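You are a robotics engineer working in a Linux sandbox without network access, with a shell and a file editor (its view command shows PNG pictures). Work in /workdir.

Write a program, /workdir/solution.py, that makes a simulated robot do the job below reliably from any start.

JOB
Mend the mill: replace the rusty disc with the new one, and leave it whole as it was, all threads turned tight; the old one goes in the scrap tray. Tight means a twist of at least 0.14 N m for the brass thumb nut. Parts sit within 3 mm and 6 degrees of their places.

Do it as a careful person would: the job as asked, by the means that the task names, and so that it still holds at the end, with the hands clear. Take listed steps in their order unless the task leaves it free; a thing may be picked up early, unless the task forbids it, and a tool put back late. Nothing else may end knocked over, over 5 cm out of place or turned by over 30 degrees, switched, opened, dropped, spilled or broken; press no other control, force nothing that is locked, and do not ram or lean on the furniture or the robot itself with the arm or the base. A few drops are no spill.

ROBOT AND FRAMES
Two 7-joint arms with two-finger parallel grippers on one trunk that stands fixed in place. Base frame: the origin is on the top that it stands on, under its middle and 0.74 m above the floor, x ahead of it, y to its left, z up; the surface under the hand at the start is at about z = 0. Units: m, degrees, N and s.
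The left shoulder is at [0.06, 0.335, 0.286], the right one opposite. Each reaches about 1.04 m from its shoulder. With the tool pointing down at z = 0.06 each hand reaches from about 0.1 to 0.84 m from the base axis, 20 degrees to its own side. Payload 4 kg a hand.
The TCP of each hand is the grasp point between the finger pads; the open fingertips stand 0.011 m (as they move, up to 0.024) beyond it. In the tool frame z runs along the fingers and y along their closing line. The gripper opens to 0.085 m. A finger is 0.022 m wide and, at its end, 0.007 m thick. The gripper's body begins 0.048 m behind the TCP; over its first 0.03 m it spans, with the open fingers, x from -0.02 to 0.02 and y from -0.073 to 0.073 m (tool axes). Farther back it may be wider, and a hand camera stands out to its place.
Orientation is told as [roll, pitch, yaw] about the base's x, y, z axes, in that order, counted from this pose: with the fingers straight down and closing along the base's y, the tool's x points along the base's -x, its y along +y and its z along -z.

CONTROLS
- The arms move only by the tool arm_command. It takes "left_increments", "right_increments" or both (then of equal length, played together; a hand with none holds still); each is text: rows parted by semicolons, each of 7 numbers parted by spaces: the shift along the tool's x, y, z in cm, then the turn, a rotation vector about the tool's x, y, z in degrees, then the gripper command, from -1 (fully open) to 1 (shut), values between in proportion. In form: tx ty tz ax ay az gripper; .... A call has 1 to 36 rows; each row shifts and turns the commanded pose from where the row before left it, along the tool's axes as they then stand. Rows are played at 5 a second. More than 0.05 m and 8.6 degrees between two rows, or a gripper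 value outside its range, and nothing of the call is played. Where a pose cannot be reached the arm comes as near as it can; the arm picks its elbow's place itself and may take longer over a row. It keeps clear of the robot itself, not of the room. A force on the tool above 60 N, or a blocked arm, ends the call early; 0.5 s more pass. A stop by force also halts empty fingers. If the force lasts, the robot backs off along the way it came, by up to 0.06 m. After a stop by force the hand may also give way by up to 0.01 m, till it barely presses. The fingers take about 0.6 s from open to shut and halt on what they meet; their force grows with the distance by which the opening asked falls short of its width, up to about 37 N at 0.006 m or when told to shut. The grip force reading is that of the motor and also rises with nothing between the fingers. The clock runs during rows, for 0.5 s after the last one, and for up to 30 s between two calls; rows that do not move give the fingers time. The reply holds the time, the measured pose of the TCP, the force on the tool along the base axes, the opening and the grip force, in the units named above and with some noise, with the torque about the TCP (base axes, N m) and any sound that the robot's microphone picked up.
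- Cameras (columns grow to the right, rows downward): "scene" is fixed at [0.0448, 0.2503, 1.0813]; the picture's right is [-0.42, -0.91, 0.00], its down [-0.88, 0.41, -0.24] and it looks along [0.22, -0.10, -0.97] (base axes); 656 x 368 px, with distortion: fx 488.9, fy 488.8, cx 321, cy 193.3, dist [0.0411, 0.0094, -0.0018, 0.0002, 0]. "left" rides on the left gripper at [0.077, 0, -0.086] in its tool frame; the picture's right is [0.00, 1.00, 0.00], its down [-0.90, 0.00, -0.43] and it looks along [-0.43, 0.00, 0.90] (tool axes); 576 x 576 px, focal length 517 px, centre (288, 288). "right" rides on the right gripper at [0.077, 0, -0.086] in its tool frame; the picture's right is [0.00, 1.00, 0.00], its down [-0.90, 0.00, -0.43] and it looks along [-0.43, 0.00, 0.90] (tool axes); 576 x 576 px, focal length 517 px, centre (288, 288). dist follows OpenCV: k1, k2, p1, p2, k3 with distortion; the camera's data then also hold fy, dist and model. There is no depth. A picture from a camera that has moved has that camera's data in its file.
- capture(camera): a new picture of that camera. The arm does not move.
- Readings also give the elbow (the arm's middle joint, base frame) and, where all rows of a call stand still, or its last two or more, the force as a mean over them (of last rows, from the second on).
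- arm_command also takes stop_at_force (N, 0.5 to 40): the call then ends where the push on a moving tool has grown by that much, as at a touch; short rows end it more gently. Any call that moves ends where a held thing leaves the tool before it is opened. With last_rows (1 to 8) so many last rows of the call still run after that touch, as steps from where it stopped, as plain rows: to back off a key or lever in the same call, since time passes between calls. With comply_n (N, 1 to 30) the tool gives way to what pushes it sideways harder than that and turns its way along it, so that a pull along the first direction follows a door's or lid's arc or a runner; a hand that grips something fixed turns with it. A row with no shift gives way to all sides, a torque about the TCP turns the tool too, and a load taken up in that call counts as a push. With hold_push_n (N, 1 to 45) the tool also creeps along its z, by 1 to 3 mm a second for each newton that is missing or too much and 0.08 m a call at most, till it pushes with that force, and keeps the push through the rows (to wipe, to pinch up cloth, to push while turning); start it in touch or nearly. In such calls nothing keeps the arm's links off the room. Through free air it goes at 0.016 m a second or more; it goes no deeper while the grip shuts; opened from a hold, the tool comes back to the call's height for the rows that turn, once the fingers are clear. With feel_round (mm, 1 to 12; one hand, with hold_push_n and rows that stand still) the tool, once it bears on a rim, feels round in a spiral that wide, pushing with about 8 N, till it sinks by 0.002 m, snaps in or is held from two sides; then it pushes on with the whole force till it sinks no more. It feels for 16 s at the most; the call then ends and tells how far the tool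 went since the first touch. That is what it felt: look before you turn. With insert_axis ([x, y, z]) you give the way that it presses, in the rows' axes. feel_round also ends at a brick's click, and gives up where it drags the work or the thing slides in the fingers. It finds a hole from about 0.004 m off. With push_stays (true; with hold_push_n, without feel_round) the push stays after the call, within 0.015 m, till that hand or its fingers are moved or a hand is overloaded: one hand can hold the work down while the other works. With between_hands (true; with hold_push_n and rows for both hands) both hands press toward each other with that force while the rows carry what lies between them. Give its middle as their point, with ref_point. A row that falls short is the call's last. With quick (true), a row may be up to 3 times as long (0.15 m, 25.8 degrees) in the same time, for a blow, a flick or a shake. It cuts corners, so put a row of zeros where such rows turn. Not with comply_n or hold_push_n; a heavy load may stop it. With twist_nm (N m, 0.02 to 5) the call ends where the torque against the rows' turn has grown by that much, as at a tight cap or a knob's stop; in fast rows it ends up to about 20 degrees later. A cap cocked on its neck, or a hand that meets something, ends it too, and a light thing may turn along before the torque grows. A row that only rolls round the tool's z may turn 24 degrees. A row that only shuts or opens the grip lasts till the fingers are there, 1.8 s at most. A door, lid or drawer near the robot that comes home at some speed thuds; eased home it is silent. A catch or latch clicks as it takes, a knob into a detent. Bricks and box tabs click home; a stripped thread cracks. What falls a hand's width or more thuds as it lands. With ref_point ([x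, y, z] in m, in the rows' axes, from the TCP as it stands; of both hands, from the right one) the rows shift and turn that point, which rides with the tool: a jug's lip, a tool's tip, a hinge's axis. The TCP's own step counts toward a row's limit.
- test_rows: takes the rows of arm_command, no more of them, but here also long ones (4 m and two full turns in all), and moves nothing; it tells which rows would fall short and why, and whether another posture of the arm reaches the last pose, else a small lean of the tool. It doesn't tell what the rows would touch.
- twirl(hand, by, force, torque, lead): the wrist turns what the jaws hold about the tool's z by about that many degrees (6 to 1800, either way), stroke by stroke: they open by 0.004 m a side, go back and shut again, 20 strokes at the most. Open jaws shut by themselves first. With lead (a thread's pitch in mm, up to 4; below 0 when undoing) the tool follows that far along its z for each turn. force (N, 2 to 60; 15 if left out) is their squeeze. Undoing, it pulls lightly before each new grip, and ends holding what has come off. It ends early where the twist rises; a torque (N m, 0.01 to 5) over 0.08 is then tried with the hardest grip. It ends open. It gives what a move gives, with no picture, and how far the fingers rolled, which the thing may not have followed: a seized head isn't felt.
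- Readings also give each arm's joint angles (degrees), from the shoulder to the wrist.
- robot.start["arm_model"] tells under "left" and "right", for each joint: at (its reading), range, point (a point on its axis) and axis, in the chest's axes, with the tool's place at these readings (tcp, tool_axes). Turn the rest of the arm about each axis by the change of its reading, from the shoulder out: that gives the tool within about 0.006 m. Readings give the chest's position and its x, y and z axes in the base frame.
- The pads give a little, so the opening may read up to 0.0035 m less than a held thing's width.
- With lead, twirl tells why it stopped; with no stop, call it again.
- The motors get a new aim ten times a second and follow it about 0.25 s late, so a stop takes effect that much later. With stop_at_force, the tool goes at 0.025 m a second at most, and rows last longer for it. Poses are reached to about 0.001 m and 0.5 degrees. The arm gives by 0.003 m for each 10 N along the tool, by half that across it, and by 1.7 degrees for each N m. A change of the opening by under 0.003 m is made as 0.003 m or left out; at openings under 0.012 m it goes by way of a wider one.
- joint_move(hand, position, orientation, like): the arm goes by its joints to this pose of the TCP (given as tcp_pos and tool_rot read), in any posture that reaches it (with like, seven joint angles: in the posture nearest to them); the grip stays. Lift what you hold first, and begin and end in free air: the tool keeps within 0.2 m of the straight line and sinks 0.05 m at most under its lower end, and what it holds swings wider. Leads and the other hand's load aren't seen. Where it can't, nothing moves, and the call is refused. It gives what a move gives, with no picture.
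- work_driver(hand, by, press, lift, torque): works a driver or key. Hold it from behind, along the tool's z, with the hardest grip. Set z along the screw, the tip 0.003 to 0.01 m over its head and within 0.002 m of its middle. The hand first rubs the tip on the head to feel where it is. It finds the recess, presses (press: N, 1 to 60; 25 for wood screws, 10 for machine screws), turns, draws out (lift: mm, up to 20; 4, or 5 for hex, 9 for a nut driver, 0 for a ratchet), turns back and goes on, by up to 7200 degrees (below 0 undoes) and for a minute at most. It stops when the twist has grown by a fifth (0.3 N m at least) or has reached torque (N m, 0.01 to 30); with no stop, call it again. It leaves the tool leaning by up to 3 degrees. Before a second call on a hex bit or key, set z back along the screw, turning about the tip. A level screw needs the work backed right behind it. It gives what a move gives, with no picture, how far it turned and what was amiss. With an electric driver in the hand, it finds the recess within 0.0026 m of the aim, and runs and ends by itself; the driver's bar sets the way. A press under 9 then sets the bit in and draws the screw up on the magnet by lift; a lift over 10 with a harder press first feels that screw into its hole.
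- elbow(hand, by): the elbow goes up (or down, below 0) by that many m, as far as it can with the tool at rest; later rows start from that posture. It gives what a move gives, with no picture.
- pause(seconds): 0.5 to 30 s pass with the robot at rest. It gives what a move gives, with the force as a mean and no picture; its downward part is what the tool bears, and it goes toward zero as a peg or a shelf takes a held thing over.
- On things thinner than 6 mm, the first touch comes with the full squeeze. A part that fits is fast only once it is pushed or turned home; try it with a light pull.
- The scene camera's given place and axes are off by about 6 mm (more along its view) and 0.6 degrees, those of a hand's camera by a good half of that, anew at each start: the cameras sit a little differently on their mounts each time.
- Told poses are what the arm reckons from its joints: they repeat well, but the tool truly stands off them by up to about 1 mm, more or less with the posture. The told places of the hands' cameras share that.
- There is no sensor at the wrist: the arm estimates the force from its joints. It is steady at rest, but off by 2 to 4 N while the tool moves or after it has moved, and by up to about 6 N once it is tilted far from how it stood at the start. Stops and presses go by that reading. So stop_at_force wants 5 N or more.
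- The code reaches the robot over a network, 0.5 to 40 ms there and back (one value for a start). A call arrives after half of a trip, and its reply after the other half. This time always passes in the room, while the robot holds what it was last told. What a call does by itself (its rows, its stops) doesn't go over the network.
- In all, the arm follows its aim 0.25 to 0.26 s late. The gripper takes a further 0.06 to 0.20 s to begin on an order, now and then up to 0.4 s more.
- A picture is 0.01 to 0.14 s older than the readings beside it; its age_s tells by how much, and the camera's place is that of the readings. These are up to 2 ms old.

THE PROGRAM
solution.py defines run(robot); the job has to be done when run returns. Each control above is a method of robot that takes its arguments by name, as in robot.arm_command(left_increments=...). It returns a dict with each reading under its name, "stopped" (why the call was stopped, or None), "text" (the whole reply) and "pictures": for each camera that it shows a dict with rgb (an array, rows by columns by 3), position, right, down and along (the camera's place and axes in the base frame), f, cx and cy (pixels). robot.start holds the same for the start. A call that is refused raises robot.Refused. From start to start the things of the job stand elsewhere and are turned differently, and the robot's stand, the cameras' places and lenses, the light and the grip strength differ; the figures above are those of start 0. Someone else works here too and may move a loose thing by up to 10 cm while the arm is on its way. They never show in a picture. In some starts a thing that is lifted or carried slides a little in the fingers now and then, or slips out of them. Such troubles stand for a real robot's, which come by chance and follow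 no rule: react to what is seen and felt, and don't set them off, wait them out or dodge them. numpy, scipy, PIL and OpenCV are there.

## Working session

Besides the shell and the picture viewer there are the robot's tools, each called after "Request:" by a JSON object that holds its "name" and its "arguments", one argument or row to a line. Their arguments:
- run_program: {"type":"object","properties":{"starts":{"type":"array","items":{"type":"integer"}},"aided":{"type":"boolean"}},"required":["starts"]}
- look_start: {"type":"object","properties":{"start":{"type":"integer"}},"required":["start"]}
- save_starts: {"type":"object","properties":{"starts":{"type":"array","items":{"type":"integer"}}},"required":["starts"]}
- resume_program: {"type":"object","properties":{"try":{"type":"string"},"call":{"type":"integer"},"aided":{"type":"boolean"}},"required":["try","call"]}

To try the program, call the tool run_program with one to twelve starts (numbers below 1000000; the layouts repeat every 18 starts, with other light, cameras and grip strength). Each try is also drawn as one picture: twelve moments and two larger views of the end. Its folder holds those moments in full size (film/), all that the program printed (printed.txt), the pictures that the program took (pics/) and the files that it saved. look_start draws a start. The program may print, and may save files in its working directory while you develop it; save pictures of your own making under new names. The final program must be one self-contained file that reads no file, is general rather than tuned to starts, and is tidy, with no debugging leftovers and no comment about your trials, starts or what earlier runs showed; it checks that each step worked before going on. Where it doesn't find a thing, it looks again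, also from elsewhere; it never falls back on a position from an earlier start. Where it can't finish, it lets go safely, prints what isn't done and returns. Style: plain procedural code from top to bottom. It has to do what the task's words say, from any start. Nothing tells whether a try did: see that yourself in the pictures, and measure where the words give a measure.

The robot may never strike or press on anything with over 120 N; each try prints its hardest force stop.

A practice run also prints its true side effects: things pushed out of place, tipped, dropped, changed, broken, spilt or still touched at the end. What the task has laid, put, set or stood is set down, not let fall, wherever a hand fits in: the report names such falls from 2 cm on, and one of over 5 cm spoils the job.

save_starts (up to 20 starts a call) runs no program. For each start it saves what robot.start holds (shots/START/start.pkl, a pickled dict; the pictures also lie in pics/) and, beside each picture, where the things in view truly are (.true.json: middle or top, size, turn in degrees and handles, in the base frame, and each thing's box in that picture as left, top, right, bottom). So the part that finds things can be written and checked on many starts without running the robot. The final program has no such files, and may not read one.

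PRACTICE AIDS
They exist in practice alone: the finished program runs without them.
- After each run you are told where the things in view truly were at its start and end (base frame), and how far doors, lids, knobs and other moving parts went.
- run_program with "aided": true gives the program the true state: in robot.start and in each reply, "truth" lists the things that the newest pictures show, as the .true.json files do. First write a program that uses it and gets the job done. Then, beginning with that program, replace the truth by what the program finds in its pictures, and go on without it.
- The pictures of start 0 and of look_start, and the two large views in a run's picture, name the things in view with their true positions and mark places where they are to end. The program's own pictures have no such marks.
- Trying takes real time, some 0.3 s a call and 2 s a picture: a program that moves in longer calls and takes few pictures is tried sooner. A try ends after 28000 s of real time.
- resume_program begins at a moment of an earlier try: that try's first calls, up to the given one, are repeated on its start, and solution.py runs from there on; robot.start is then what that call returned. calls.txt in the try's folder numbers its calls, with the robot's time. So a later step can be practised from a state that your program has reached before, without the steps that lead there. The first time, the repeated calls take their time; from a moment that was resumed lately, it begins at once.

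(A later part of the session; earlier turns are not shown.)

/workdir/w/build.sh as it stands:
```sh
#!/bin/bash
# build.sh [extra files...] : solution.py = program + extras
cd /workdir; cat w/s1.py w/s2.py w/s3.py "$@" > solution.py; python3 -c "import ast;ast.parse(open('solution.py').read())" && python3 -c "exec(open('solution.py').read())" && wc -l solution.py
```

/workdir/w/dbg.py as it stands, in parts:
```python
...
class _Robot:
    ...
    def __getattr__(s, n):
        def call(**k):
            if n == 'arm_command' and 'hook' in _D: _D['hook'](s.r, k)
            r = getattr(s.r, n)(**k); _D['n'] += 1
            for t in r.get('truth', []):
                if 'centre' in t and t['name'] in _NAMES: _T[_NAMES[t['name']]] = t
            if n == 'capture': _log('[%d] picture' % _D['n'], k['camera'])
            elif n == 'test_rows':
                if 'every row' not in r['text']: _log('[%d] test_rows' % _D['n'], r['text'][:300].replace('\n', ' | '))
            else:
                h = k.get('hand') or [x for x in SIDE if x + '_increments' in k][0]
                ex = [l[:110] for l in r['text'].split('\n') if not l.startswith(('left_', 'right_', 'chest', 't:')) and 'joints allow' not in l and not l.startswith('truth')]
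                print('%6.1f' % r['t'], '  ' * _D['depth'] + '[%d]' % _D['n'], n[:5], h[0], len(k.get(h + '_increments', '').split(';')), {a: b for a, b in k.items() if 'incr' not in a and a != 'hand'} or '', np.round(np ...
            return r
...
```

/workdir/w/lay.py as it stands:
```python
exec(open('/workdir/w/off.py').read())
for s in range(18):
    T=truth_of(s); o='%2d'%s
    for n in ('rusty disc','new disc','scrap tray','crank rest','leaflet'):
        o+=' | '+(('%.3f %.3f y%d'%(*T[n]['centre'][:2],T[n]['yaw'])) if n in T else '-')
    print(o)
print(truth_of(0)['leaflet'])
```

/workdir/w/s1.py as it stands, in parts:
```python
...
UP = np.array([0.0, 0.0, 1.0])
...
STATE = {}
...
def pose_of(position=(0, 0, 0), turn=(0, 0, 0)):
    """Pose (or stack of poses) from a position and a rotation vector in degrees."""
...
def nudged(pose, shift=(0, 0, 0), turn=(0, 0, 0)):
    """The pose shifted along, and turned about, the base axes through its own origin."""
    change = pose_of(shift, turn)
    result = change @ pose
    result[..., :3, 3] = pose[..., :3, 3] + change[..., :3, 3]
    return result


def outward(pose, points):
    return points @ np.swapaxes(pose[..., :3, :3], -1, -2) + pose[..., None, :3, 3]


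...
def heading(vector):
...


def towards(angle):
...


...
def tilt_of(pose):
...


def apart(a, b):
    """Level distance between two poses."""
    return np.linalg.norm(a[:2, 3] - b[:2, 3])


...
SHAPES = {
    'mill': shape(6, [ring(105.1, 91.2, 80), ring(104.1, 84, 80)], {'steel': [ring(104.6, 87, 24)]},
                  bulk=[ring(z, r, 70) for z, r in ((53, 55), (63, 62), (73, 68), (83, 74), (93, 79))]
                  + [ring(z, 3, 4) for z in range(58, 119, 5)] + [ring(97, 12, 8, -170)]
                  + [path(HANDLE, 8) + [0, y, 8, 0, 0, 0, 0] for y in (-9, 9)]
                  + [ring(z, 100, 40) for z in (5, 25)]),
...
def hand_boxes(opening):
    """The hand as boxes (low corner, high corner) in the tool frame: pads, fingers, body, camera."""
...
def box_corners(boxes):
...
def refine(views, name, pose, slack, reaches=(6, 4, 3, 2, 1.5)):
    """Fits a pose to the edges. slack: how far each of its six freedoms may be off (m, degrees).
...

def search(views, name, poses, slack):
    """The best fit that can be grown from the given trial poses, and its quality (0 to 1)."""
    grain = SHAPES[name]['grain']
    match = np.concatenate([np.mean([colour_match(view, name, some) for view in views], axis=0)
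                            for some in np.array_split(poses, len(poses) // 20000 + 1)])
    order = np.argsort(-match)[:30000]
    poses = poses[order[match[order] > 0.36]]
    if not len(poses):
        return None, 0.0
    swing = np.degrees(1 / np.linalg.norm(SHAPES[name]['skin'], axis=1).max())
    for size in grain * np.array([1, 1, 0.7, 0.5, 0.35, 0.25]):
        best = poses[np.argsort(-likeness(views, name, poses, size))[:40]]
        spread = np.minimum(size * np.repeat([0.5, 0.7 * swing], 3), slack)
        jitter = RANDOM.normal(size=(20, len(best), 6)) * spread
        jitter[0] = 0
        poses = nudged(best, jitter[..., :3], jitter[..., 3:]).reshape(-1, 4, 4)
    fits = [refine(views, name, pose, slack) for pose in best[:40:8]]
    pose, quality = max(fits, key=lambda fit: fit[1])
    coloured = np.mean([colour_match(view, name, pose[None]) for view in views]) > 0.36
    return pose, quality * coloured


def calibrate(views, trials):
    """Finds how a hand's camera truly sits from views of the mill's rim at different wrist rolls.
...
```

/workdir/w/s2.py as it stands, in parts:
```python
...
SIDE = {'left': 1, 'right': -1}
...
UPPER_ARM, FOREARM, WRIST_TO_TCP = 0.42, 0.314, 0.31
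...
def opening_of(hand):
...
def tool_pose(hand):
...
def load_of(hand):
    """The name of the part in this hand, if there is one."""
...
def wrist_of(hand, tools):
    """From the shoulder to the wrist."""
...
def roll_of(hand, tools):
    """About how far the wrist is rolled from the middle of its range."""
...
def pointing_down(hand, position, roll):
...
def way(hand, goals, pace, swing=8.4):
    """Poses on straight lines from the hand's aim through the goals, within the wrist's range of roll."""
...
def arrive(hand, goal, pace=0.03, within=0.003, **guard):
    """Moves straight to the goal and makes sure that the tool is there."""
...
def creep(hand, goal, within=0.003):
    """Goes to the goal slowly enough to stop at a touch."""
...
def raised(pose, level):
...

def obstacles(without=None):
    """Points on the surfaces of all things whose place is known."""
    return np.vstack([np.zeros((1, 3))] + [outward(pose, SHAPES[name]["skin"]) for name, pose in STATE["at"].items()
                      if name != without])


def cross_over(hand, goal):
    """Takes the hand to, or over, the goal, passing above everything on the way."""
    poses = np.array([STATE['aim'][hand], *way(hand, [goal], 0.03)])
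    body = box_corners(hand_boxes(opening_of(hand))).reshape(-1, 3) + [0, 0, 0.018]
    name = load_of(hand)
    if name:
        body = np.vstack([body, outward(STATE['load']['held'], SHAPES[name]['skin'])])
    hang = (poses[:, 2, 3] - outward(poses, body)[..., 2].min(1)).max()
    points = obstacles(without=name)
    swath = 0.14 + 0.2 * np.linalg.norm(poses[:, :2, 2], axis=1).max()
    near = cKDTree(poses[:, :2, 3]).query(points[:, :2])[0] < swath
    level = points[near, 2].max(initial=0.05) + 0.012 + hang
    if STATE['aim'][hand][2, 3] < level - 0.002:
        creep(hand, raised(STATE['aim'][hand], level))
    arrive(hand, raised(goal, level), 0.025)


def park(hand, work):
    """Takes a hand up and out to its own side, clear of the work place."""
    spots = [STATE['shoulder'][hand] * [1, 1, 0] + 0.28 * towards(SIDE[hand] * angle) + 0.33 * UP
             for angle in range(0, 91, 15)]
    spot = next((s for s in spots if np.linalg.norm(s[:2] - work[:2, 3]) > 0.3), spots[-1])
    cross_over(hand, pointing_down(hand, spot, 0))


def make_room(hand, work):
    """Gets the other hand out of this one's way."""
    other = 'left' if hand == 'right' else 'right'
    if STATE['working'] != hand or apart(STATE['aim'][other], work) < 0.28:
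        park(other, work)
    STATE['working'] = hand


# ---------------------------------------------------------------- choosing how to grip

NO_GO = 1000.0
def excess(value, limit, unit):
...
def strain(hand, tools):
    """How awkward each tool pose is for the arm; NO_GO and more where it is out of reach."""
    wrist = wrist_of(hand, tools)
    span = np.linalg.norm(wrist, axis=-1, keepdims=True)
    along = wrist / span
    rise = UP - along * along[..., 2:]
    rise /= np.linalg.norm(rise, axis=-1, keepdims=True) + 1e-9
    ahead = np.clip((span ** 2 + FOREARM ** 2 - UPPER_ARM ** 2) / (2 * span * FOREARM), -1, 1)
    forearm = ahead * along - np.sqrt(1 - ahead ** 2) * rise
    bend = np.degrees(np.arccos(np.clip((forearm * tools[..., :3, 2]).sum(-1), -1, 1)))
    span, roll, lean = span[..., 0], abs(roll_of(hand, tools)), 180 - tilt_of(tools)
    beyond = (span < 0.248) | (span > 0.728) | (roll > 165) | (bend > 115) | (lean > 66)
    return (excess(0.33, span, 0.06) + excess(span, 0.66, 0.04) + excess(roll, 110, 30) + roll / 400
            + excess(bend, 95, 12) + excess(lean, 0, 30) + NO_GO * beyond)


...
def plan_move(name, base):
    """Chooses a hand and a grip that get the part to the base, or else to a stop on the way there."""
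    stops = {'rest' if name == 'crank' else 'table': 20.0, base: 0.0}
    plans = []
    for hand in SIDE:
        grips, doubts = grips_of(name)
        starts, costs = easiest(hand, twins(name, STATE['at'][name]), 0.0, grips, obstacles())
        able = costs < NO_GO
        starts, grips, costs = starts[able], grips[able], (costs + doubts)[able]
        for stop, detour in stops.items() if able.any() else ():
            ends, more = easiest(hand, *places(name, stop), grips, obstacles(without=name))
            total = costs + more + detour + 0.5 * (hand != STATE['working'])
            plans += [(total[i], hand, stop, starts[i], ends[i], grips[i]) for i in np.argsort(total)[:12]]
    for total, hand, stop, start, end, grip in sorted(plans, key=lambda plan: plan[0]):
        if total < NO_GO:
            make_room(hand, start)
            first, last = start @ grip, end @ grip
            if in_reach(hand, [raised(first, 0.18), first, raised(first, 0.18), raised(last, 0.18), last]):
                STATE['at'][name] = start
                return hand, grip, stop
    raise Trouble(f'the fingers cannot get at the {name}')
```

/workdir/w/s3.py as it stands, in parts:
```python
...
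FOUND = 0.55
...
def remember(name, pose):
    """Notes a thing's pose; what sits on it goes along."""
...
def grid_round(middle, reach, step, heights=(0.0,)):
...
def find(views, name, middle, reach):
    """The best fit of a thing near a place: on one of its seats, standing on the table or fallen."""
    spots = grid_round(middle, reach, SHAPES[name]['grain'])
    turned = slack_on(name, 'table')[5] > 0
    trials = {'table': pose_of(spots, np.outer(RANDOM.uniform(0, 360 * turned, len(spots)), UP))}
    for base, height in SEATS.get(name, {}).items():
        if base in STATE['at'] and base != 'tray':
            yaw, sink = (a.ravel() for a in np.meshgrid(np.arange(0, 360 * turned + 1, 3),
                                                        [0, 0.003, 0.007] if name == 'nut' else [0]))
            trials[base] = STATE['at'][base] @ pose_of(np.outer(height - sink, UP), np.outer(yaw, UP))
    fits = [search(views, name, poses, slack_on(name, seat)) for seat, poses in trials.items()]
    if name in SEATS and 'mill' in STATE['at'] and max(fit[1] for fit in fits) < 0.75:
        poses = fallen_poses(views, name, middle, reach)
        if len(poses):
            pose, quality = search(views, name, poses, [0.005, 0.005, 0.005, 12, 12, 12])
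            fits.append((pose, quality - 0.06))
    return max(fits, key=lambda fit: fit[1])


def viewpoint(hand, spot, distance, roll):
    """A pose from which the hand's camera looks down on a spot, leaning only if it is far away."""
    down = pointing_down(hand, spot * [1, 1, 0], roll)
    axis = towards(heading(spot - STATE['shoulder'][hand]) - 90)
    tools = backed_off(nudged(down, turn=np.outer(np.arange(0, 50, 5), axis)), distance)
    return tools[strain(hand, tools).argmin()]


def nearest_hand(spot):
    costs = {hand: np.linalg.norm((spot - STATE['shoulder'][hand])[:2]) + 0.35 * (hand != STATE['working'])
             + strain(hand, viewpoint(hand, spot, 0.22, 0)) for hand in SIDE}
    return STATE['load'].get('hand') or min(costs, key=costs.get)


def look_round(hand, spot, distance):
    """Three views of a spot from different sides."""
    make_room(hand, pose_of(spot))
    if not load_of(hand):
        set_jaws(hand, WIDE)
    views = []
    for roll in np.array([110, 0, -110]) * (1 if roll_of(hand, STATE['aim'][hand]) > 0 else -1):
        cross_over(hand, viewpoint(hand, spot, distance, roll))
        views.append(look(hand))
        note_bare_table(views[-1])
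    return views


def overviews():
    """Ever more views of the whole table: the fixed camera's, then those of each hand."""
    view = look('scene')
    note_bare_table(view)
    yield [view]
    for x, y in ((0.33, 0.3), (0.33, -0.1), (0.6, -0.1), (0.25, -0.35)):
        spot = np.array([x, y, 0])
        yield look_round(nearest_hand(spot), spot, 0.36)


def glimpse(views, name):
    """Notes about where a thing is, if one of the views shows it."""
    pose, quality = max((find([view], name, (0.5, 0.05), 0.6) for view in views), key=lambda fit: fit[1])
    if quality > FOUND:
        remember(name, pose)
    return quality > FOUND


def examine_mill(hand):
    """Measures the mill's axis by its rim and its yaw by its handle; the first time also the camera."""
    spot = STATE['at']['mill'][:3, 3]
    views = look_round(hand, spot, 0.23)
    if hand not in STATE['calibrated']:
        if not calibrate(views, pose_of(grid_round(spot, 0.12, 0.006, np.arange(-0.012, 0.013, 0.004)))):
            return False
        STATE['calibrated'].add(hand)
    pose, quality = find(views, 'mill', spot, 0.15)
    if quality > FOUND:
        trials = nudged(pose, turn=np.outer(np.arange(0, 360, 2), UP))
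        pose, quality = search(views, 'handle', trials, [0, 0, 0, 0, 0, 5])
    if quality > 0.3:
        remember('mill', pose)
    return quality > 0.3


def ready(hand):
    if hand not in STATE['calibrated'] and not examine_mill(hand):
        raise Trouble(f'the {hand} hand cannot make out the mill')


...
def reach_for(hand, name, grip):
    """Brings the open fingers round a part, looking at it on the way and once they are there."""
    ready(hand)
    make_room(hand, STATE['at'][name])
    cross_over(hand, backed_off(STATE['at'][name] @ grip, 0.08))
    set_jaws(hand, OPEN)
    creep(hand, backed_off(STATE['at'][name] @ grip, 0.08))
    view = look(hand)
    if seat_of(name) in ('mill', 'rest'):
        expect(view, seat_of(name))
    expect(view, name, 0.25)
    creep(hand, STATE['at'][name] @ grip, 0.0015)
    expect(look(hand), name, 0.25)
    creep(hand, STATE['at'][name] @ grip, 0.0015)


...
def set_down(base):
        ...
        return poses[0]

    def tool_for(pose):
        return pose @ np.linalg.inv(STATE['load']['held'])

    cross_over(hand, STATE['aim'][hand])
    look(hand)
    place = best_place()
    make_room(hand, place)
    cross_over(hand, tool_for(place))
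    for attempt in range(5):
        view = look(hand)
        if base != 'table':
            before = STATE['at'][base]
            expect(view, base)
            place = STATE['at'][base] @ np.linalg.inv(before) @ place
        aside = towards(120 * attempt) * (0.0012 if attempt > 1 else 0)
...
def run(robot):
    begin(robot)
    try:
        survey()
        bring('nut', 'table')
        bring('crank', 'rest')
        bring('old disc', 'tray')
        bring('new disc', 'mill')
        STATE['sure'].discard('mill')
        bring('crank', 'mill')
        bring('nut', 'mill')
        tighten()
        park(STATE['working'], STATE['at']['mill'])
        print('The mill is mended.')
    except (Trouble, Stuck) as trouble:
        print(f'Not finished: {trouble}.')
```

View /workdir/start0/pics/000_scene.png

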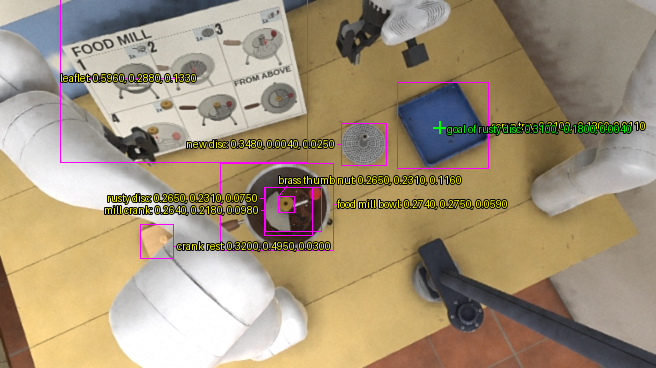

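```bash
cd /workdir; cut -c1-260 runs/015_start0/printed.txt; ls runs/015_start0 runs/015_start0/pics; python3 w/lay.py
```

```text
   0.0 > survey [] 
   0.0   [1] picture scene
   0.0   > glimpse [[view] mill] 
   0.0     - find [[view] mill [0.5 0.05] 0.6] = [(268.4 224.8 0.0 y0.0 t0.0) 0.906] TRUE c(274 275 59) y-95.0 t0 z[0.0, 0.118] 
   0.0   < glimpse  = True  
   0.0   > glimpse [[view] new disc] 
   0.0     - find [[view] new disc [0.5 0.05] 0.6] = [(352.0 -0.1 0.0 y0.0 t0.0) 0.81] TRUE c(348 4 25) y13.0 t0 z[0.0, 0.05] 
   0.0   < glimpse  = True  
   0.0   > glimpse [[view] tray] 
   0.0     - find [[view] tray [0.5 0.05] 0.6] = [(315.3 -180.2 0.0 y-179.8 t0.0) 0.929] TRUE c(310 -180 11) y-90.0 t0 z[0.0, 0.022] 
   0.0   < glimpse  = True  
   0.0   > glimpse [[view] rest] 
   0.0     - find [[view] rest [0.5 0.05] 0.6] = [None 0] TRUE c(320 495 30) y-90.0 t0 z[0.0, 0.06] 
   0.0   < glimpse  = False  
   0.0   > park [right (330.0 300.0 0.0 y0.0 t0.0)] 
   7.3     [2] arm_c r 23  [343.8, -333.5, 330.1] [-0.1, -0.1, -179.7] F [1.1, 0.4, 1.5] w 0.0851 q [23, -4, 22, 106, 1, 77, 0] 
  10.0   [3] arm_c l 11  [329.8, 299.9, 360.1] [0.3, 0.0, -77.7] F [-0.7, 1.8, 0.6] w 0.0851 q [12, -6, 5, 102, 0, 83, -109] 
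  10.0   [4] picture left
  13.6   [5] arm_c l 15  [329.9, 300.0, 359.7] [0.1, 0.2, 172.6] F [-0.1, 1.5, -0.7] w 0.0851 q [19, -6, 11, 102, 1, 83, 0] 
  13.6   [6] picture left
  17.2   [7] arm_c l 15  [329.9, 299.8, 359.4] [-0.2, -0.3, 62.5] F [-2.6, 0.0, 0.2] w 0.0851 q [27, -6, 18, 102, 2, 83, 108] 
  17.2   [8] picture left
  17.2   > glimpse [[view view view] rest] 
  17.2     - find [[view] rest [0.5 0.05] 0.6] = [None 0] TRUE c(320 495 30) y-90.0 t0 z[0.0, 0.06] 
  17.2     - find [[view] rest [0.5 0.05] 0.6] = [(322.8 493.8 0.0 y89.6 t0.0) 0.754] TRUE c(320 495 30) y-90.0 t0 z[0.0, 0.06] 
  17.2     - find [[view] rest [0.5 0.05] 0.6] = [(319.3 491.9 0.0 y-90.1 t0.0) 0.762] TRUE c(320 495 30) y-90.0 t0 z[0.0, 0.06] 
  17.2   < glimpse  = True  
  17.2   > locate [mill] 
  17.2     > examine [mill] 
  17.2       > examine_mill [left] 
  19.9         [9] arm_c l 8  [267.9, 225.3, 229.4] [0.1, -0.2, 42.2] F [-1.0, 0.8, 2.5] w 0.0851 q [39, -5, 11, 126, 1, 58, 109] 
  19.9         [10] picture left
  23.5         [11] arm_c l 15  [268.4, 225.1, 229.7] [-0.1, 0.0, 152.2] F [-1.4, 0.2, 0.6] w 0.0851 q [29, -4, 2, 126, 0, 58, 0] 
  23.5         [12] picture left
  27.1         [13] arm_c l 15  [268.3, 225.0, 229.4] [-0.1, 0.2, -97.9] F [-2.0, 1.1, 0.5] w 0.0851 q [20, -4, -5, 126, 0, 58, -108] 
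  27.1         [14] picture left
  27.1         - calibrate [[view view view] arr(11200, 4, 4)] = True [ 1.39  2.   -3.15] [-0.1  -0.15 -0.07] 
  27.1         - find [[view view view] mill [0.268 0.225 0.   ] 0.15] = [(265.1 230.5 0.0 y0.0 t0.0) 0.981] TRUE c(274 275 59) y-95.0 t0 z[0.0, 0.118] 
  27.1         handle [(265.1 230.5 0.0 y-95.8 t0.0) 0] TRUE c(274 275 59) y-95.0 t0 z[0.0, 0.118]
  27.1       < examine_mill  = False  2.0s
  27.1     < examine  = False  2.0s
  27.1     [15] picture scene
  27.1     > glimpse [[view] mill] 
  27.1       - find [[view] mill [0.5 0.05] 0.6] = [(463.9 189.8 0.0 y0.0 t0.0) 0.294] TRUE c(274 275 59) y-95.0 t0 z[0.0, 0.118] 
  27.1     < glimpse  = False  
  32.0     [16] arm_c l 8  [330.0, 300.0, 360.0] [0.2, 0.1, -77.4] F [-0.4, 1.8, -0.5] w 0.0851 q [11, -5, 4, 102, 0, 83, -109] 
  32.0     [17] picture left
  35.6     [18] arm_c l 15  [329.9, 300.0, 359.6] [-0.2, -0.2, 172.7] F [-1.0, 1.3, 0.7] w 0.0851 q [22, -6, 14, 102, 1, 83, -1] 
  35.6     [19] picture left
  39.2     [20] arm_c l 15  [330.1, 300.2, 359.7] [-0.2, 0.0, 62.4] F [-2.7, 2.7, 0.3] w 0.0851 q [30, -6, 21, 102, 2, 83, 108] 
  39.2     [21] picture left
  39.2     > glimpse [[view view view] mill] 
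  39.2       - find [[view] mill [0.5 0.05] 0.6] = [(264.5 230.7 0.0 y0.0 t0.0) 0.95] TRUE c(274 275 59) y-95.0 t0 z[0.0, 0.118] 
  39.2       - find [[view] mill [0.5 0.05] 0.6] = [(264.6 230.3 0.0 y0.0 t0.0) 0.981] TRUE c(274 275 59) y-95.0 t0 z[0.0, 0.118] 
  39.2       - find [[view] mill [0.5 0.05] 0.6] = [(264.0 230.8 0.0 y0.0 t0.0) 0.988] TRUE c(274 275 59) y-95.0 t0 z[0.0, 0.118] 
  39.2     < glimpse  = True  
  39.2     > examine [mill] 
  39.2       > examine_mill [left] 
  42.4         [22] arm_c l 8  [263.8, 231.5, 229.8] [0.2, 0.1, 43.1] F [-0.5, 0.0, 0.8] w 0.0851 q [41, -6, 14, 127, 1, 58, 109] 
  42.4         [23] picture left
  46.0         [24] arm_c l 15  [263.5, 231.4, 230.0] [0.1, 0.1, 152.9] F [-2.1, 2.8, 1.4] w 0.0851 q [29, -5, 4, 127, 0, 58, 1] 
  46.0         [25] picture left
  49.6         [26] arm_c l 15  [263.9, 231.2, 229.9] [0.1, -0.1, -97.0] F [-0.5, 0.6, 1.0] w 0.0851 q [19, -5, -5, 127, 0, 58, -107] 
  49.6         [27] picture left
  49.6         - find [[view view view] mill [0.264 0.231 0.   ] 0.15] = [(265.0 230.6 0.0 y0.0 t0.0) 0.937] TRUE c(274 275 59) y-95.0 t0 z[0.0, 0.118] 
  49.6         handle [None 0] TRUE c(274 275 59) y-95.0 t0 z[0.0, 0.118]
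  49.6       < examine_mill  = False  
  49.6     < examine  = False  
  49.6     > park [right (330.0 -100.0 0.0 y0.0 t0.0)] 
  51.8       [28] arm_c r 4  [334.4, -406.4, 329.9] [-0.3, -0.1, 165.0] F [2.3, -0.1, 0.9] w 0.0851 q [15, -4, 29, 106, 1, 77, -1] 
  55.5     [29] arm_c l 16  [330.2, -100.0, 359.7] [0.0, 0.1, -128.2] F [0.0, 0.7, -0.6] w 0.0851 q [48, 28, -17, 60, 8, 92, -115] 
  55.5     [30] picture left
  59.1     [31] arm_c l 15  [330.1, -100.0, 359.5] [-0.2, 0.1, 121.9] F [-0.7, 1.5, 0.4] w 0.0851 q [37, 32, -40, 59, 20, 94, -14] 
  59.1     [32] picture left
  62.7     [33] arm_c l 15  [330.7, -99.7, 359.5] [0.1, 0.0, 11.9] F [-1.7, 0.8, -0.7] w 0.0851 q [29, 40, -66, 59, 36, 100, 85] 
  62.7     [34] picture left
  62.7     > glimpse [[view view view] mill] 
  62.7       - find [[view] mill [0.5 0.05] 0.6] = [(131.0 -321.0 0.0 y0.0 t0.0) 0.156] TRUE c(274 275 59) y-95.0 t0 z[0.0, 0.118] 
  62.7       - find [[view] mill [0.5 0.05] 0.6] = [(266.7 230.5 0.0 y0.0 t0.0) 1] TRUE c(274 275 59) y-95.0 t0 z[0.0, 0.118] 
  62.7       - find [[view] mill [0.5 0.05] 0.6] = [(714.2 -9.1 0.0 y0.0 t0.0) 0.247] TRUE c(274 275 59) y-95.0 t0 z[0.0, 0.118] 
  62.7     < glimpse  = True  
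  62.7     > examine [mill] 
  62.7       > examine_mill [left] 
  67.5         [35] arm_c l 16  [266.2, 230.8, 229.9] [-0.2, 0.1, 43.1] F [-1.3, 1.0, 0.5] w 0.0851 q [-63, 21, -107, 125, 23, 63, 80] 
  67.5         [36] picture left
  71.0         [37] arm_c l 15  [266.5, 230.6, 230.0] [0.1, -0.1, 153.1] F [-2.8, -0.8, 2.2] w 0.0851 q [-93, 7, -121, 125, 7, 58, -4] 
  71.0         [38] picture left
  74.6         [39] arm_c l 15  [266.7, 230.5, 229.6] [-0.1, 0.0, -96.8] F [-1.4, 1.2, 1.7] w 0.0851 q [-109, 5, -133, 125, 4, 58, -110] 
  74.6         [40] picture left
  74.6         - find [[view view view] mill [0.267 0.231 0.   ] 0.15] = [(264.9 230.4 0.0 y0.0 t0.0) 0.972] TRUE c(274 275 59) y-95.0 t0 z[0.0, 0.118] 
  74.6         handle [(264.9 230.4 0.0 y-95.8 t0.0) 0] TRUE c(274 275 59) y-95.0 t0 z[0.0, 0.118]
  74.6       < examine_mill  = False  
  74.6     < examine  = False  
  79.5     [41] arm_c l 17  [527.4, -41.6, 347.6] [14.2, -5.2, -109.4] F [-0.9, 2.8, 1.0] w 0.0851 q [-125, -32, -142, 62, -23, 77, -93] 
  79.5     [42] picture left
  83.7     [43] arm_c l 18  [527.0, -41.7, 347.0] [-0.3, 15.0, 140.9] F [-0.3, 2.3, 1.1] w 0.0851 q [-127, -31, -147, 62, -19, 76, 15] 
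  83.7     [44] picture left
  87.9     [45] arm_c l 18  [527.1, -41.8, 347.4] [-14.1, -5.1, 31.7] F [-1.3, -1.5, -0.1] w 0.0851 q [-127, -31, -146, 62, -20, 76, 125] 
  87.9     [46] picture left
  87.9     > glimpse [[view view view] mill] 
  87.9       - find [[view] mill [0.5 0.05] 0.6] = [(563.9 -441.0 0.0 y0.0 t0.0) 0.0886] TRUE c(274 275 59) y-95.0 t0 z[0.0, 0.118] 
  87.9       - find [[view] mill [0.5 0.05] 0.6] = [(590.4 128.1 0.0 y0.0 t0.0) 0.213] TRUE c(274 275 59) y-95.0 t0 z[0.0, 0.118] 
  87.9       - find [[view] mill [0.5 0.05] 0.6] = [(755.8 9.1 0.0 y0.0 t0.0) 0.156] TRUE c(274 275 59) y-95.0 t0 z[0.0, 0.118] 
  87.9     < glimpse  = False  
  87.9     > park [left (250.0 -350.0 0.0 y0.0 t0.0)] 
  93.7       [47] arm_c l 21  [339.8, 335.8, 329.9] [-0.1, 0.0, -179.8] F [-1.0, 2.5, 1.8] w 0.0851 q [-101, 8, -107, 104, 8, 78, -8] 
  96.9     [48] arm_c r 13  [249.8, -350.1, 359.7] [0.2, -0.3, 65.0] F [1.5, -0.3, 0.0] w 0.0851 q [5, -17, 8, 110, 2, 86, -113] 
  96.9     [49] picture right
 100.4     [50] arm_c r 15  [250.2, -349.8, 359.6] [0.1, 0.0, 175.1] F [0.8, -0.5, 1.2] w 0.0851 q [37, -21, 26, 111, 9, 88, -17] 
 100.4     [51] picture right
 103.6     [52] arm_c r 15  [250.3, -352.8, 359.0] [0.1, -0.8, -126.0] F [1.6, 0.4, 0.8] w 0.0851 q [53, -24, 34, 111, 14, 90, 31] ['the right upper arm leant on something, up to 54 N', 'hardest press of base, trunk or arm so far: 51 N', 'stops so far: 1', 'st
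Not finished: the right hand was held up on its way.
runs/015_start0:
calls.txt
film
film.png
pics
printed.txt
solution.py

runs/015_start0/pics:
000_left.json
000_left.png
000_right.json
000_right.png
000_scene.json
000_scene.png
001_scene.json
001_scene.png
005_left.json
005_left.png
008_left.json
008_left.png
010_left.json
010_left.png
013_left.json
013_left.png
015_left.json
015_left.png
018_left.json
018_left.png
019_scene.json
019_scene.png
021_left.json
021_left.png
024_left.json
024_left.png
026_left.json
026_left.png
029_left.json
029_left.png
031_left.json
031_left.png
034_left.json
034_left.png
038_left.json
038_left.png
040_left.json
040_left.png
043_left.json
043_left.png
045_left.json
045_left.png
048_left.json
048_left.png
050_left.json
050_left.png
053_left.json
053_left.png
055_left.json
055_left.png
058_left.json
058_left.png
062_right.json
062_right.png
065_right.json
065_right.png
 0 | 0.265 0.231 y-95 | 0.348 0.004 y13 | 0.310 -0.180 y-90 | 0.320 0.495 y-90 | 0.596 0.288 y-98
 1 | 0.327 0.141 y-71 | 0.400 -0.060 y152 | 0.360 -0.230 y-90 | - | 0.613 0.285 y-81
 2 | 0.307 0.166 y-112 | 0.401 -0.061 y-90 | 0.360 -0.230 y-90 | 0.370 0.445 y-90 | 0.654 0.079 y-86
 3 | 0.359 0.181 y-82 | 0.152 0.019 y-60 | 0.310 -0.180 y-90 | 0.320 0.495 y-90 | 0.603 0.297 y-93
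 4 | 0.495 0.005 y-8 | 0.703 -0.008 y106 | - | 0.205 0.020 y0 | 0.597 0.307 y5
 5 | 0.235 0.157 y-100 | 0.340 -0.060 y-1 | 0.260 -0.230 y-90 | 0.270 0.445 y-90 | 0.530 0.220 y-84
 6 | 0.237 0.177 y-86 | 0.299 -0.001 y-80 | 0.310 -0.180 y-90 | 0.320 0.495 y-90 | 0.496 0.151 y-84
 7 | 0.327 0.275 y-96 | 0.356 0.058 y34 | 0.310 -0.130 y-90 | 0.320 0.545 y-90 | 0.606 0.294 y-92
 8 | 0.289 0.176 y-98 | 0.374 -0.020 y-126 | 0.360 -0.230 y-90 | 0.370 0.445 y-90 | 0.586 0.105 y-95
 9 | 0.323 0.161 y-103 | 0.240 -0.025 y88 | 0.310 -0.180 y-90 | 0.320 0.495 y-90 | 0.603 0.151 y-97
10 | 0.262 0.148 y-112 | 0.412 -0.065 y106 | 0.360 -0.230 y-90 | 0.370 0.445 y-90 | 0.615 0.058 y-88
11 | 0.273 0.249 y-123 | 0.301 0.039 y-87 | 0.310 -0.130 y-90 | 0.320 0.545 y-90 | 0.591 0.220 y-94
12 | 0.306 0.167 y-64 | 0.260 -0.045 y-106 | 0.360 -0.230 y-90 | 0.370 0.445 y-90 | 0.638 0.179 y-91
13 | 0.270 0.177 y-81 | 0.313 -0.035 y-82 | 0.260 -0.230 y-90 | 0.270 0.445 y-90 | 0.530 0.176 y-94
14 | 0.266 0.169 y-120 | 0.276 -0.048 y85 | 0.360 -0.230 y-90 | 0.370 0.445 y-90 | 0.655 0.178 y-96
15 | 0.350 0.220 y-105 | 0.377 0.016 y-125 | 0.360 -0.180 y-90 | 0.370 0.495 y-90 | -
16 | 0.355 0.172 y-76 | 0.280 -0.048 y71 | - | 0.370 0.445 y-90 | 0.623 0.103 y-88
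17 | 0.288 0.156 y-129 | 0.214 -0.067 y-13 | 0.360 -0.230 y-90 | - | 0.635 0.251 y-80
{'name': 'leaflet', 'centre': [0.596, 0.288, 0.133], 'size': [0.42, 0.193, 0.265], 'yaw': -98.0, 'tilt': 0, 'foot_top_z': [0.0, 0.265], 'box': [349, 244, 576, 576]}
```

```bash
cd /workdir; python3 - <<'EOF'
import re
s=open('w/s2.py').read()
old=s[s.index("def obstacles("):s.index("# ---------------------------------------------------------------- choosing how to grip")]
new='''def obstacles(without=None):
    """Points on the surfaces of all things whose place is known, and one at the robot's foot."""
    skins = [outward(pose, SHAPES[name]['skin']) for name, pose in STATE['at'].items() if name != without]
    return np.vstack([np.zeros(3), *skins])


def lift_elbow(hand):
    """Raises an elbow that has sunk to one side, where it could meet a wall."""
    aside = towards(heading(wrist_of(hand, tool_pose(hand))) + 90)
    if abs((STATE['reply'][f'{hand}_elbow'] - STATE['shoulder'][hand]) @ aside) > 0.04:
        STATE['reply'] = STATE['robot'].elbow(hand=hand, by=0.2)


def cross_over(hand, goal):
    """Takes the hand to, or over, the goal, passing above everything on the way."""
    poses = np.array([STATE['aim'][hand], *way(hand, [goal], 0.03)])
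    body = box_corners(hand_boxes(opening_of(hand))).reshape(-1, 3) + [0, 0, 0.018]
    name = load_of(hand)
    if name:
        body = np.vstack([body, outward(STATE['load']['held'], SHAPES[name]['skin'])])
    hang = (poses[:, 2, 3] - outward(poses, body)[..., 2].min(1)).max()
    points = obstacles(without=name)
    swath = 0.14 + 0.2 * np.linalg.norm(poses[:, :2, 2], axis=1).max()
    near = cKDTree(poses[:, :2, 3]).query(points[:, :2])[0] < swath
    level = points[near, 2].max(initial=0.05) + 0.012 + hang
    if STATE['aim'][hand][2, 3] < level - 0.002:
        creep(hand, raised(STATE['aim'][hand], level))
    lift_elbow(hand)
    arrive(hand, raised(goal, level), 0.025)


def other(hand):
    return 'left' if hand == 'right' else 'right'


def parking(hand, work):
    """A place to park a hand clear of the work places, and how much room that leaves.

    It lies no farther out than the shoulder or the things on the table: beyond may be a wall.
    """
    shoulder, side = STATE['shoulder'][hand], SIDE[hand]
    limit = max(side * shoulder[1], (side * obstacles()[:, 1]).max() + 0.05)
    spots = np.array([shoulder * [1, 1, 0] + 0.3 * towards(side * angle) + 0.38 * UP for angle in range(0, 76, 15)])
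    spots = spots[side * spots[:, 1] <= limit]
    room = np.minimum(cKDTree(np.reshape(work, (-1, 3))[:, :2]).query(spots[:, :2])[0], 0.28)
    return spots[room.argmax()], room.max()


def park(hand, work):
    spot = parking(hand, work)[0]
    if np.linalg.norm(spot - STATE['aim'][hand][:3, 3]) > 0.02:
        cross_over(hand, pointing_down(hand, STATE['aim'][hand][:3, 3], 0))
        cross_over(hand, pointing_down(hand, spot, 0))


def make_room(hand, work):
    """Gets the other hand out of this one's way."""
    if STATE['working'] != hand or apart(STATE['aim'][other(hand)], pose_of(work)) < 0.27:
        park(other(hand), work)
    STATE['working'] = hand


def hindrance(hand, work):
    """What speaks against working there with this hand: a change of hands, and the other one in the way."""
    return 0.5 * (hand != STATE['working']) + excess(0.26, parking(other(hand), work)[1], 0.03)


'''
s=s.replace(old,new)
s=s.replace('''    span, roll, lean = span[..., 0], abs(roll_of(hand, tools)), 180 - tilt_of(tools)
''','''    elbow = wrist - FOREARM * forearm
    behind = -(elbow * wrist)[..., :2].sum(-1) / (np.linalg.norm(wrist[..., :2], axis=-1) + 1e-9)
    span, roll, lean = span[..., 0], abs(roll_of(hand, tools)), 180 - tilt_of(tools)
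''')
s=s.replace('''            + excess(bend, 95, 12) + excess(lean, 0, 30) + NO_GO * beyond)''','''            + excess(bend, 95, 12) + excess(behind, 0.04, 0.025) + excess(lean, 0, 30) + NO_GO * beyond)''')
s=s.replace('''            total = costs + more + detour + 0.5 * (hand != STATE['working'])
            plans += [(total[i], hand, stop, starts[i], ends[i], grips[i]) for i in np.argsort(total)[:12]]
''','''            total = costs + more + detour
            plans += [(total[i] + hindrance(hand, [starts[i, :3, 3], ends[i, :3, 3]]),
                       hand, stop, starts[i], ends[i], grips[i]) for i in np.argsort(total)[:12]]
''')
s=s.replace("make_room(hand, start)","make_room(hand, start[:3, 3])")
open('w/s2.py','w').write(s)

s=open('w/s3.py').read()
s=s.replace("leaning only if it is far away.","leaning only if that is hard to reach.")
s=s.replace("np.outer(np.arange(0, 50, 5), axis)","np.outer(np.arange(-30, 50, 5), axis)")
old=s[s.index("def nearest_hand("):s.index("def look_round(")]
new='''def nearest_hand(spot):
    costs = {hand: np.linalg.norm((spot - STATE['shoulder'][hand])[:2]) + hindrance(hand, spot)
             + strain(hand, viewpoint(hand, spot, 0.22, 0)) for hand in SIDE}
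    return STATE['load'].get('hand') or min(costs, key=costs.get)


'''
s=s.replace(old,new)
s=s.replace("make_room(hand, pose_of(spot))","make_room(hand, spot)")
s=s.replace("((0.33, 0.3), (0.33, -0.1), (0.6, -0.1), (0.25, -0.35))","((0.34, 0.3), (0.34, -0.12), (0.55, -0.1))")
old=s[s.index("    views = look_round(hand, spot, 0.23)"):s.index("def ready(")]
new='''    views = look_round(hand, spot, 0.34)
    if hand not in STATE['calibrated']:
        views += look_round(hand, spot, 0.21)
        if not calibrate(views, pose_of(grid_round(spot, 0.12, 0.006, np.arange(-0.012, 0.013, 0.004)))):
            return False
        STATE['calibrated'].add(hand)
    pose, quality = find(views, 'mill', spot, 0.15)
    if quality < FOUND:
        return False
    trials, slack = nudged(pose, turn=np.outer(np.arange(0, 360, 2), UP)), [0, 0, 0, 0, 0, 5]
    pose, quality = best_of(search([view], 'handle', trials, slack) for view in views)
    if quality > 0.4:
        remember('mill', refine(views, 'handle', pose, slack)[0])
    return quality > 0.4


'''
s=s.replace(old,new)
s=s.replace("make_room(hand, STATE['at'][name])","make_room(hand, STATE['at'][name][:3, 3])")
s=s.replace("make_room(hand, place)","make_room(hand, place[:3, 3])")
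s=s.replace("park(STATE['working'], STATE['at']['mill'])","park(STATE['working'], STATE['at']['mill'][:3, 3])")
s=s.replace("max(fits, key=lambda fit: fit[1])","best_of(fits)")
s=s.replace("max((find([view], name, (0.5, 0.05), 0.6) for view in views), key=lambda fit: fit[1])","best_of(find([view], name, (0.5, 0.05), 0.6) for view in views)")
s=s.replace("max(fit[1] for fit in fits)","best_of(fits)[1]")
open('w/s3.py','w').write(s)

s=open('w/s1.py').read()
s=s.replace('''def search(views, name, poses, slack):''','''def best_of(fits):
    return max(fits, key=lambda fit: fit[1])


def search(views, name, poses, slack):''')
s=s.replace('''    fits = [refine(views, name, pose, slack) for pose in best[:40:8]]
    pose, quality = max(fits, key=lambda fit: fit[1])
''','''    pose, quality = best_of(refine(views, name, pose, slack) for pose in best[:40:8])
''')
open('w/s1.py','w').write(s)

s=open('w/dbg.py').read()
s=s.replace("""[int(q) for q in r[h + '_joint angles']], ex""","""[int(q) for q in r[h + '_joint angles']], 'e', [int(1000 * q) for q in r[h + '_elbow']], ex""")
open('w/dbg.py','w').write(s)
EOF
w/build.sh w/dbg.py
```

```text
1286 solution.py
```

Request:
{"name": "run_program", "arguments": {
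  "starts": [0],
  "aided": true
}}

```text
start 0: the program ran to its end; ended at 281 s after 143 calls; force stops 0; side effects: fm nut is still touched; picture: runs/016_start0/film.png
truly, at the start (base frame, m): food mill bowl middle [0.274, 0.275, 0.059], turned -95.0 degrees; new disc middle [0.348, 0.004, 0.025], turned 13.0 degrees; mill crank middle [0.264, 0.218, 0.098], turned -95.0 degrees; brass thumb nut middle [0.265, 0.231, 0.116], turned -95.0 degrees; rusty disc middle [0.265, 0.231, 0.075], turned -95.0 degrees; scrap tray top [0.31, -0.18, 0.004], turned -90.0 degrees; crank rest middle [0.32, 0.495, 0.03], turned -90.0 degrees; leaflet middle [0.596, 0.288, 0.133], turned -98.0 degrees; scrap tray middle [0.31, -0.18, 0.011], turned -90.0 degrees
truly, at the end (base frame, m): food mill bowl middle [0.272, 0.274, 0.059], turned -96.0 degrees; new disc middle [0.348, 0.004, 0.025], turned 13.0 degrees; mill crank middle [0.262, 0.217, 0.098], turned -96.0 degrees; brass thumb nut middle [0.162, 0.2, 0.175], turned -117.0 degrees; rusty disc middle [0.263, 0.23, 0.075], turned -96.0 degrees; scrap tray top [0.31, -0.18, 0.004], turned -90.0 degrees; crank rest middle [0.32, 0.495, 0.03], turned -90.0 degrees; leaflet middle [0.596, 0.288, 0.133], turned -98.0 degrees; scrap tray middle [0.31, -0.18, 0.011], turned -90.0 degrees
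; sho']
 275.9   > recover [nut the right hand was held up on its way] 
Trying again: the right hand was held up on its way.
 275.9   > locate [mill] 
 275.9   > set_down [table] 
 276.9     [135] arm_c r 2  [162.6, 199.3, 193.5] [0.1, -0.2, -41.4] F [2.4, -0.4, -1.3] w 0.0287 q [80, 36, 2, 76, -1, 67, 60] e [105, -85, 625] 
 276.9     [136] picture right
 276.9     - measure_load [view nut] = None (161.6 200.1 165.7 y94.3 t0.7) held(1.4 -0.1 27.8 y44.3 t179.1) q 0.84 TRUE c(162 200 175) y-117.0 t1 z[0.166, 0.184] 
 277.7     [137] arm_c r 6  [162.6, 199.3, 193.5] [0.1, -0.2, -41.4] F [2.4, -0.3, -1.2] w 0.0287 q [80, 36, 2, 76, -1, 67, 60] e [105, -85, 625] ['right hand out of reach, approached as far as the arm can: row 1 (row 1: the arm would meet the other arm; sho']
 277.7   > recover [nut the right hand was held up on its way] 
Trying again: the right hand was held up on its way.
 277.7   > locate [mill] 
 277.7   > set_down [table] 
 278.6     [138] arm_c r 2  [162.6, 199.3, 193.5] [0.1, -0.2, -41.4] F [2.5, -0.3, -1.2] w 0.0287 q [80, 36, 2, 76, -1, 67, 60] e [105, -85, 625] 
 278.6     [139] picture right
 278.6     - measure_load [view nut] = None (161.6 200.1 165.7 y94.3 t0.7) held(1.4 -0.1 27.8 y44.3 t179.1) q 0.84 TRUE c(162 200 175) y-117.0 t1 z[0.166, 0.184] 
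 279.4     [140] arm_c r 6  [162.6, 199.3, 193.4] [0.1, -0.2, -41.4] F [2.5, -0.3, -1.2] w 0.0287 q [80, 36, 2, 76, -1, 67, 60] e [105, -85, 625] ['right hand out of reach, approached as far as the arm can: row 1 (row 1: the arm would meet the other arm; sho']
 279.4   > recover [nut the right hand was held up on its way] 
Trying again: the right hand was held up on its way.
 279.4   > locate [mill] 
 279.4   > set_down [table] 
 280.4     [141] arm_c r 2  [162.6, 199.3, 193.5] [0.1, -0.2, -41.4] F [2.3, -0.4, -1.3] w 0.0287 q [80, 36, 2, 76, -1, 67, 60] e [105, -85, 625] 
 280.4     [142] picture right
 280.4     - measure_load [view nut] = None (161.6 200.1 165.7 y94.3 t0.7) held(1.4 -0.1 27.8 y44.3 t179.1) q 0.82 TRUE c(162 200 175) y-117.0 t1 z[0.166, 0.184] 
 281.2     [143] arm_c r 6  [162.6, 199.3, 193.5] [0.1, -0.2, -41.4] F [2.4, -0.4, -1.2] w 0.0287 q [80, 36, 2, 76, -1, 67, 60] e [105, -85, 625] ['right hand out of reach, approached as far as the arm can: row 1 (row 1: the arm would meet the other arm; sho']
 281.2   > recover [nut the right hand was held up on its way] 
Trying again: the right hand was held up on its way.
Not finished: the nut could not be put on the table.
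```

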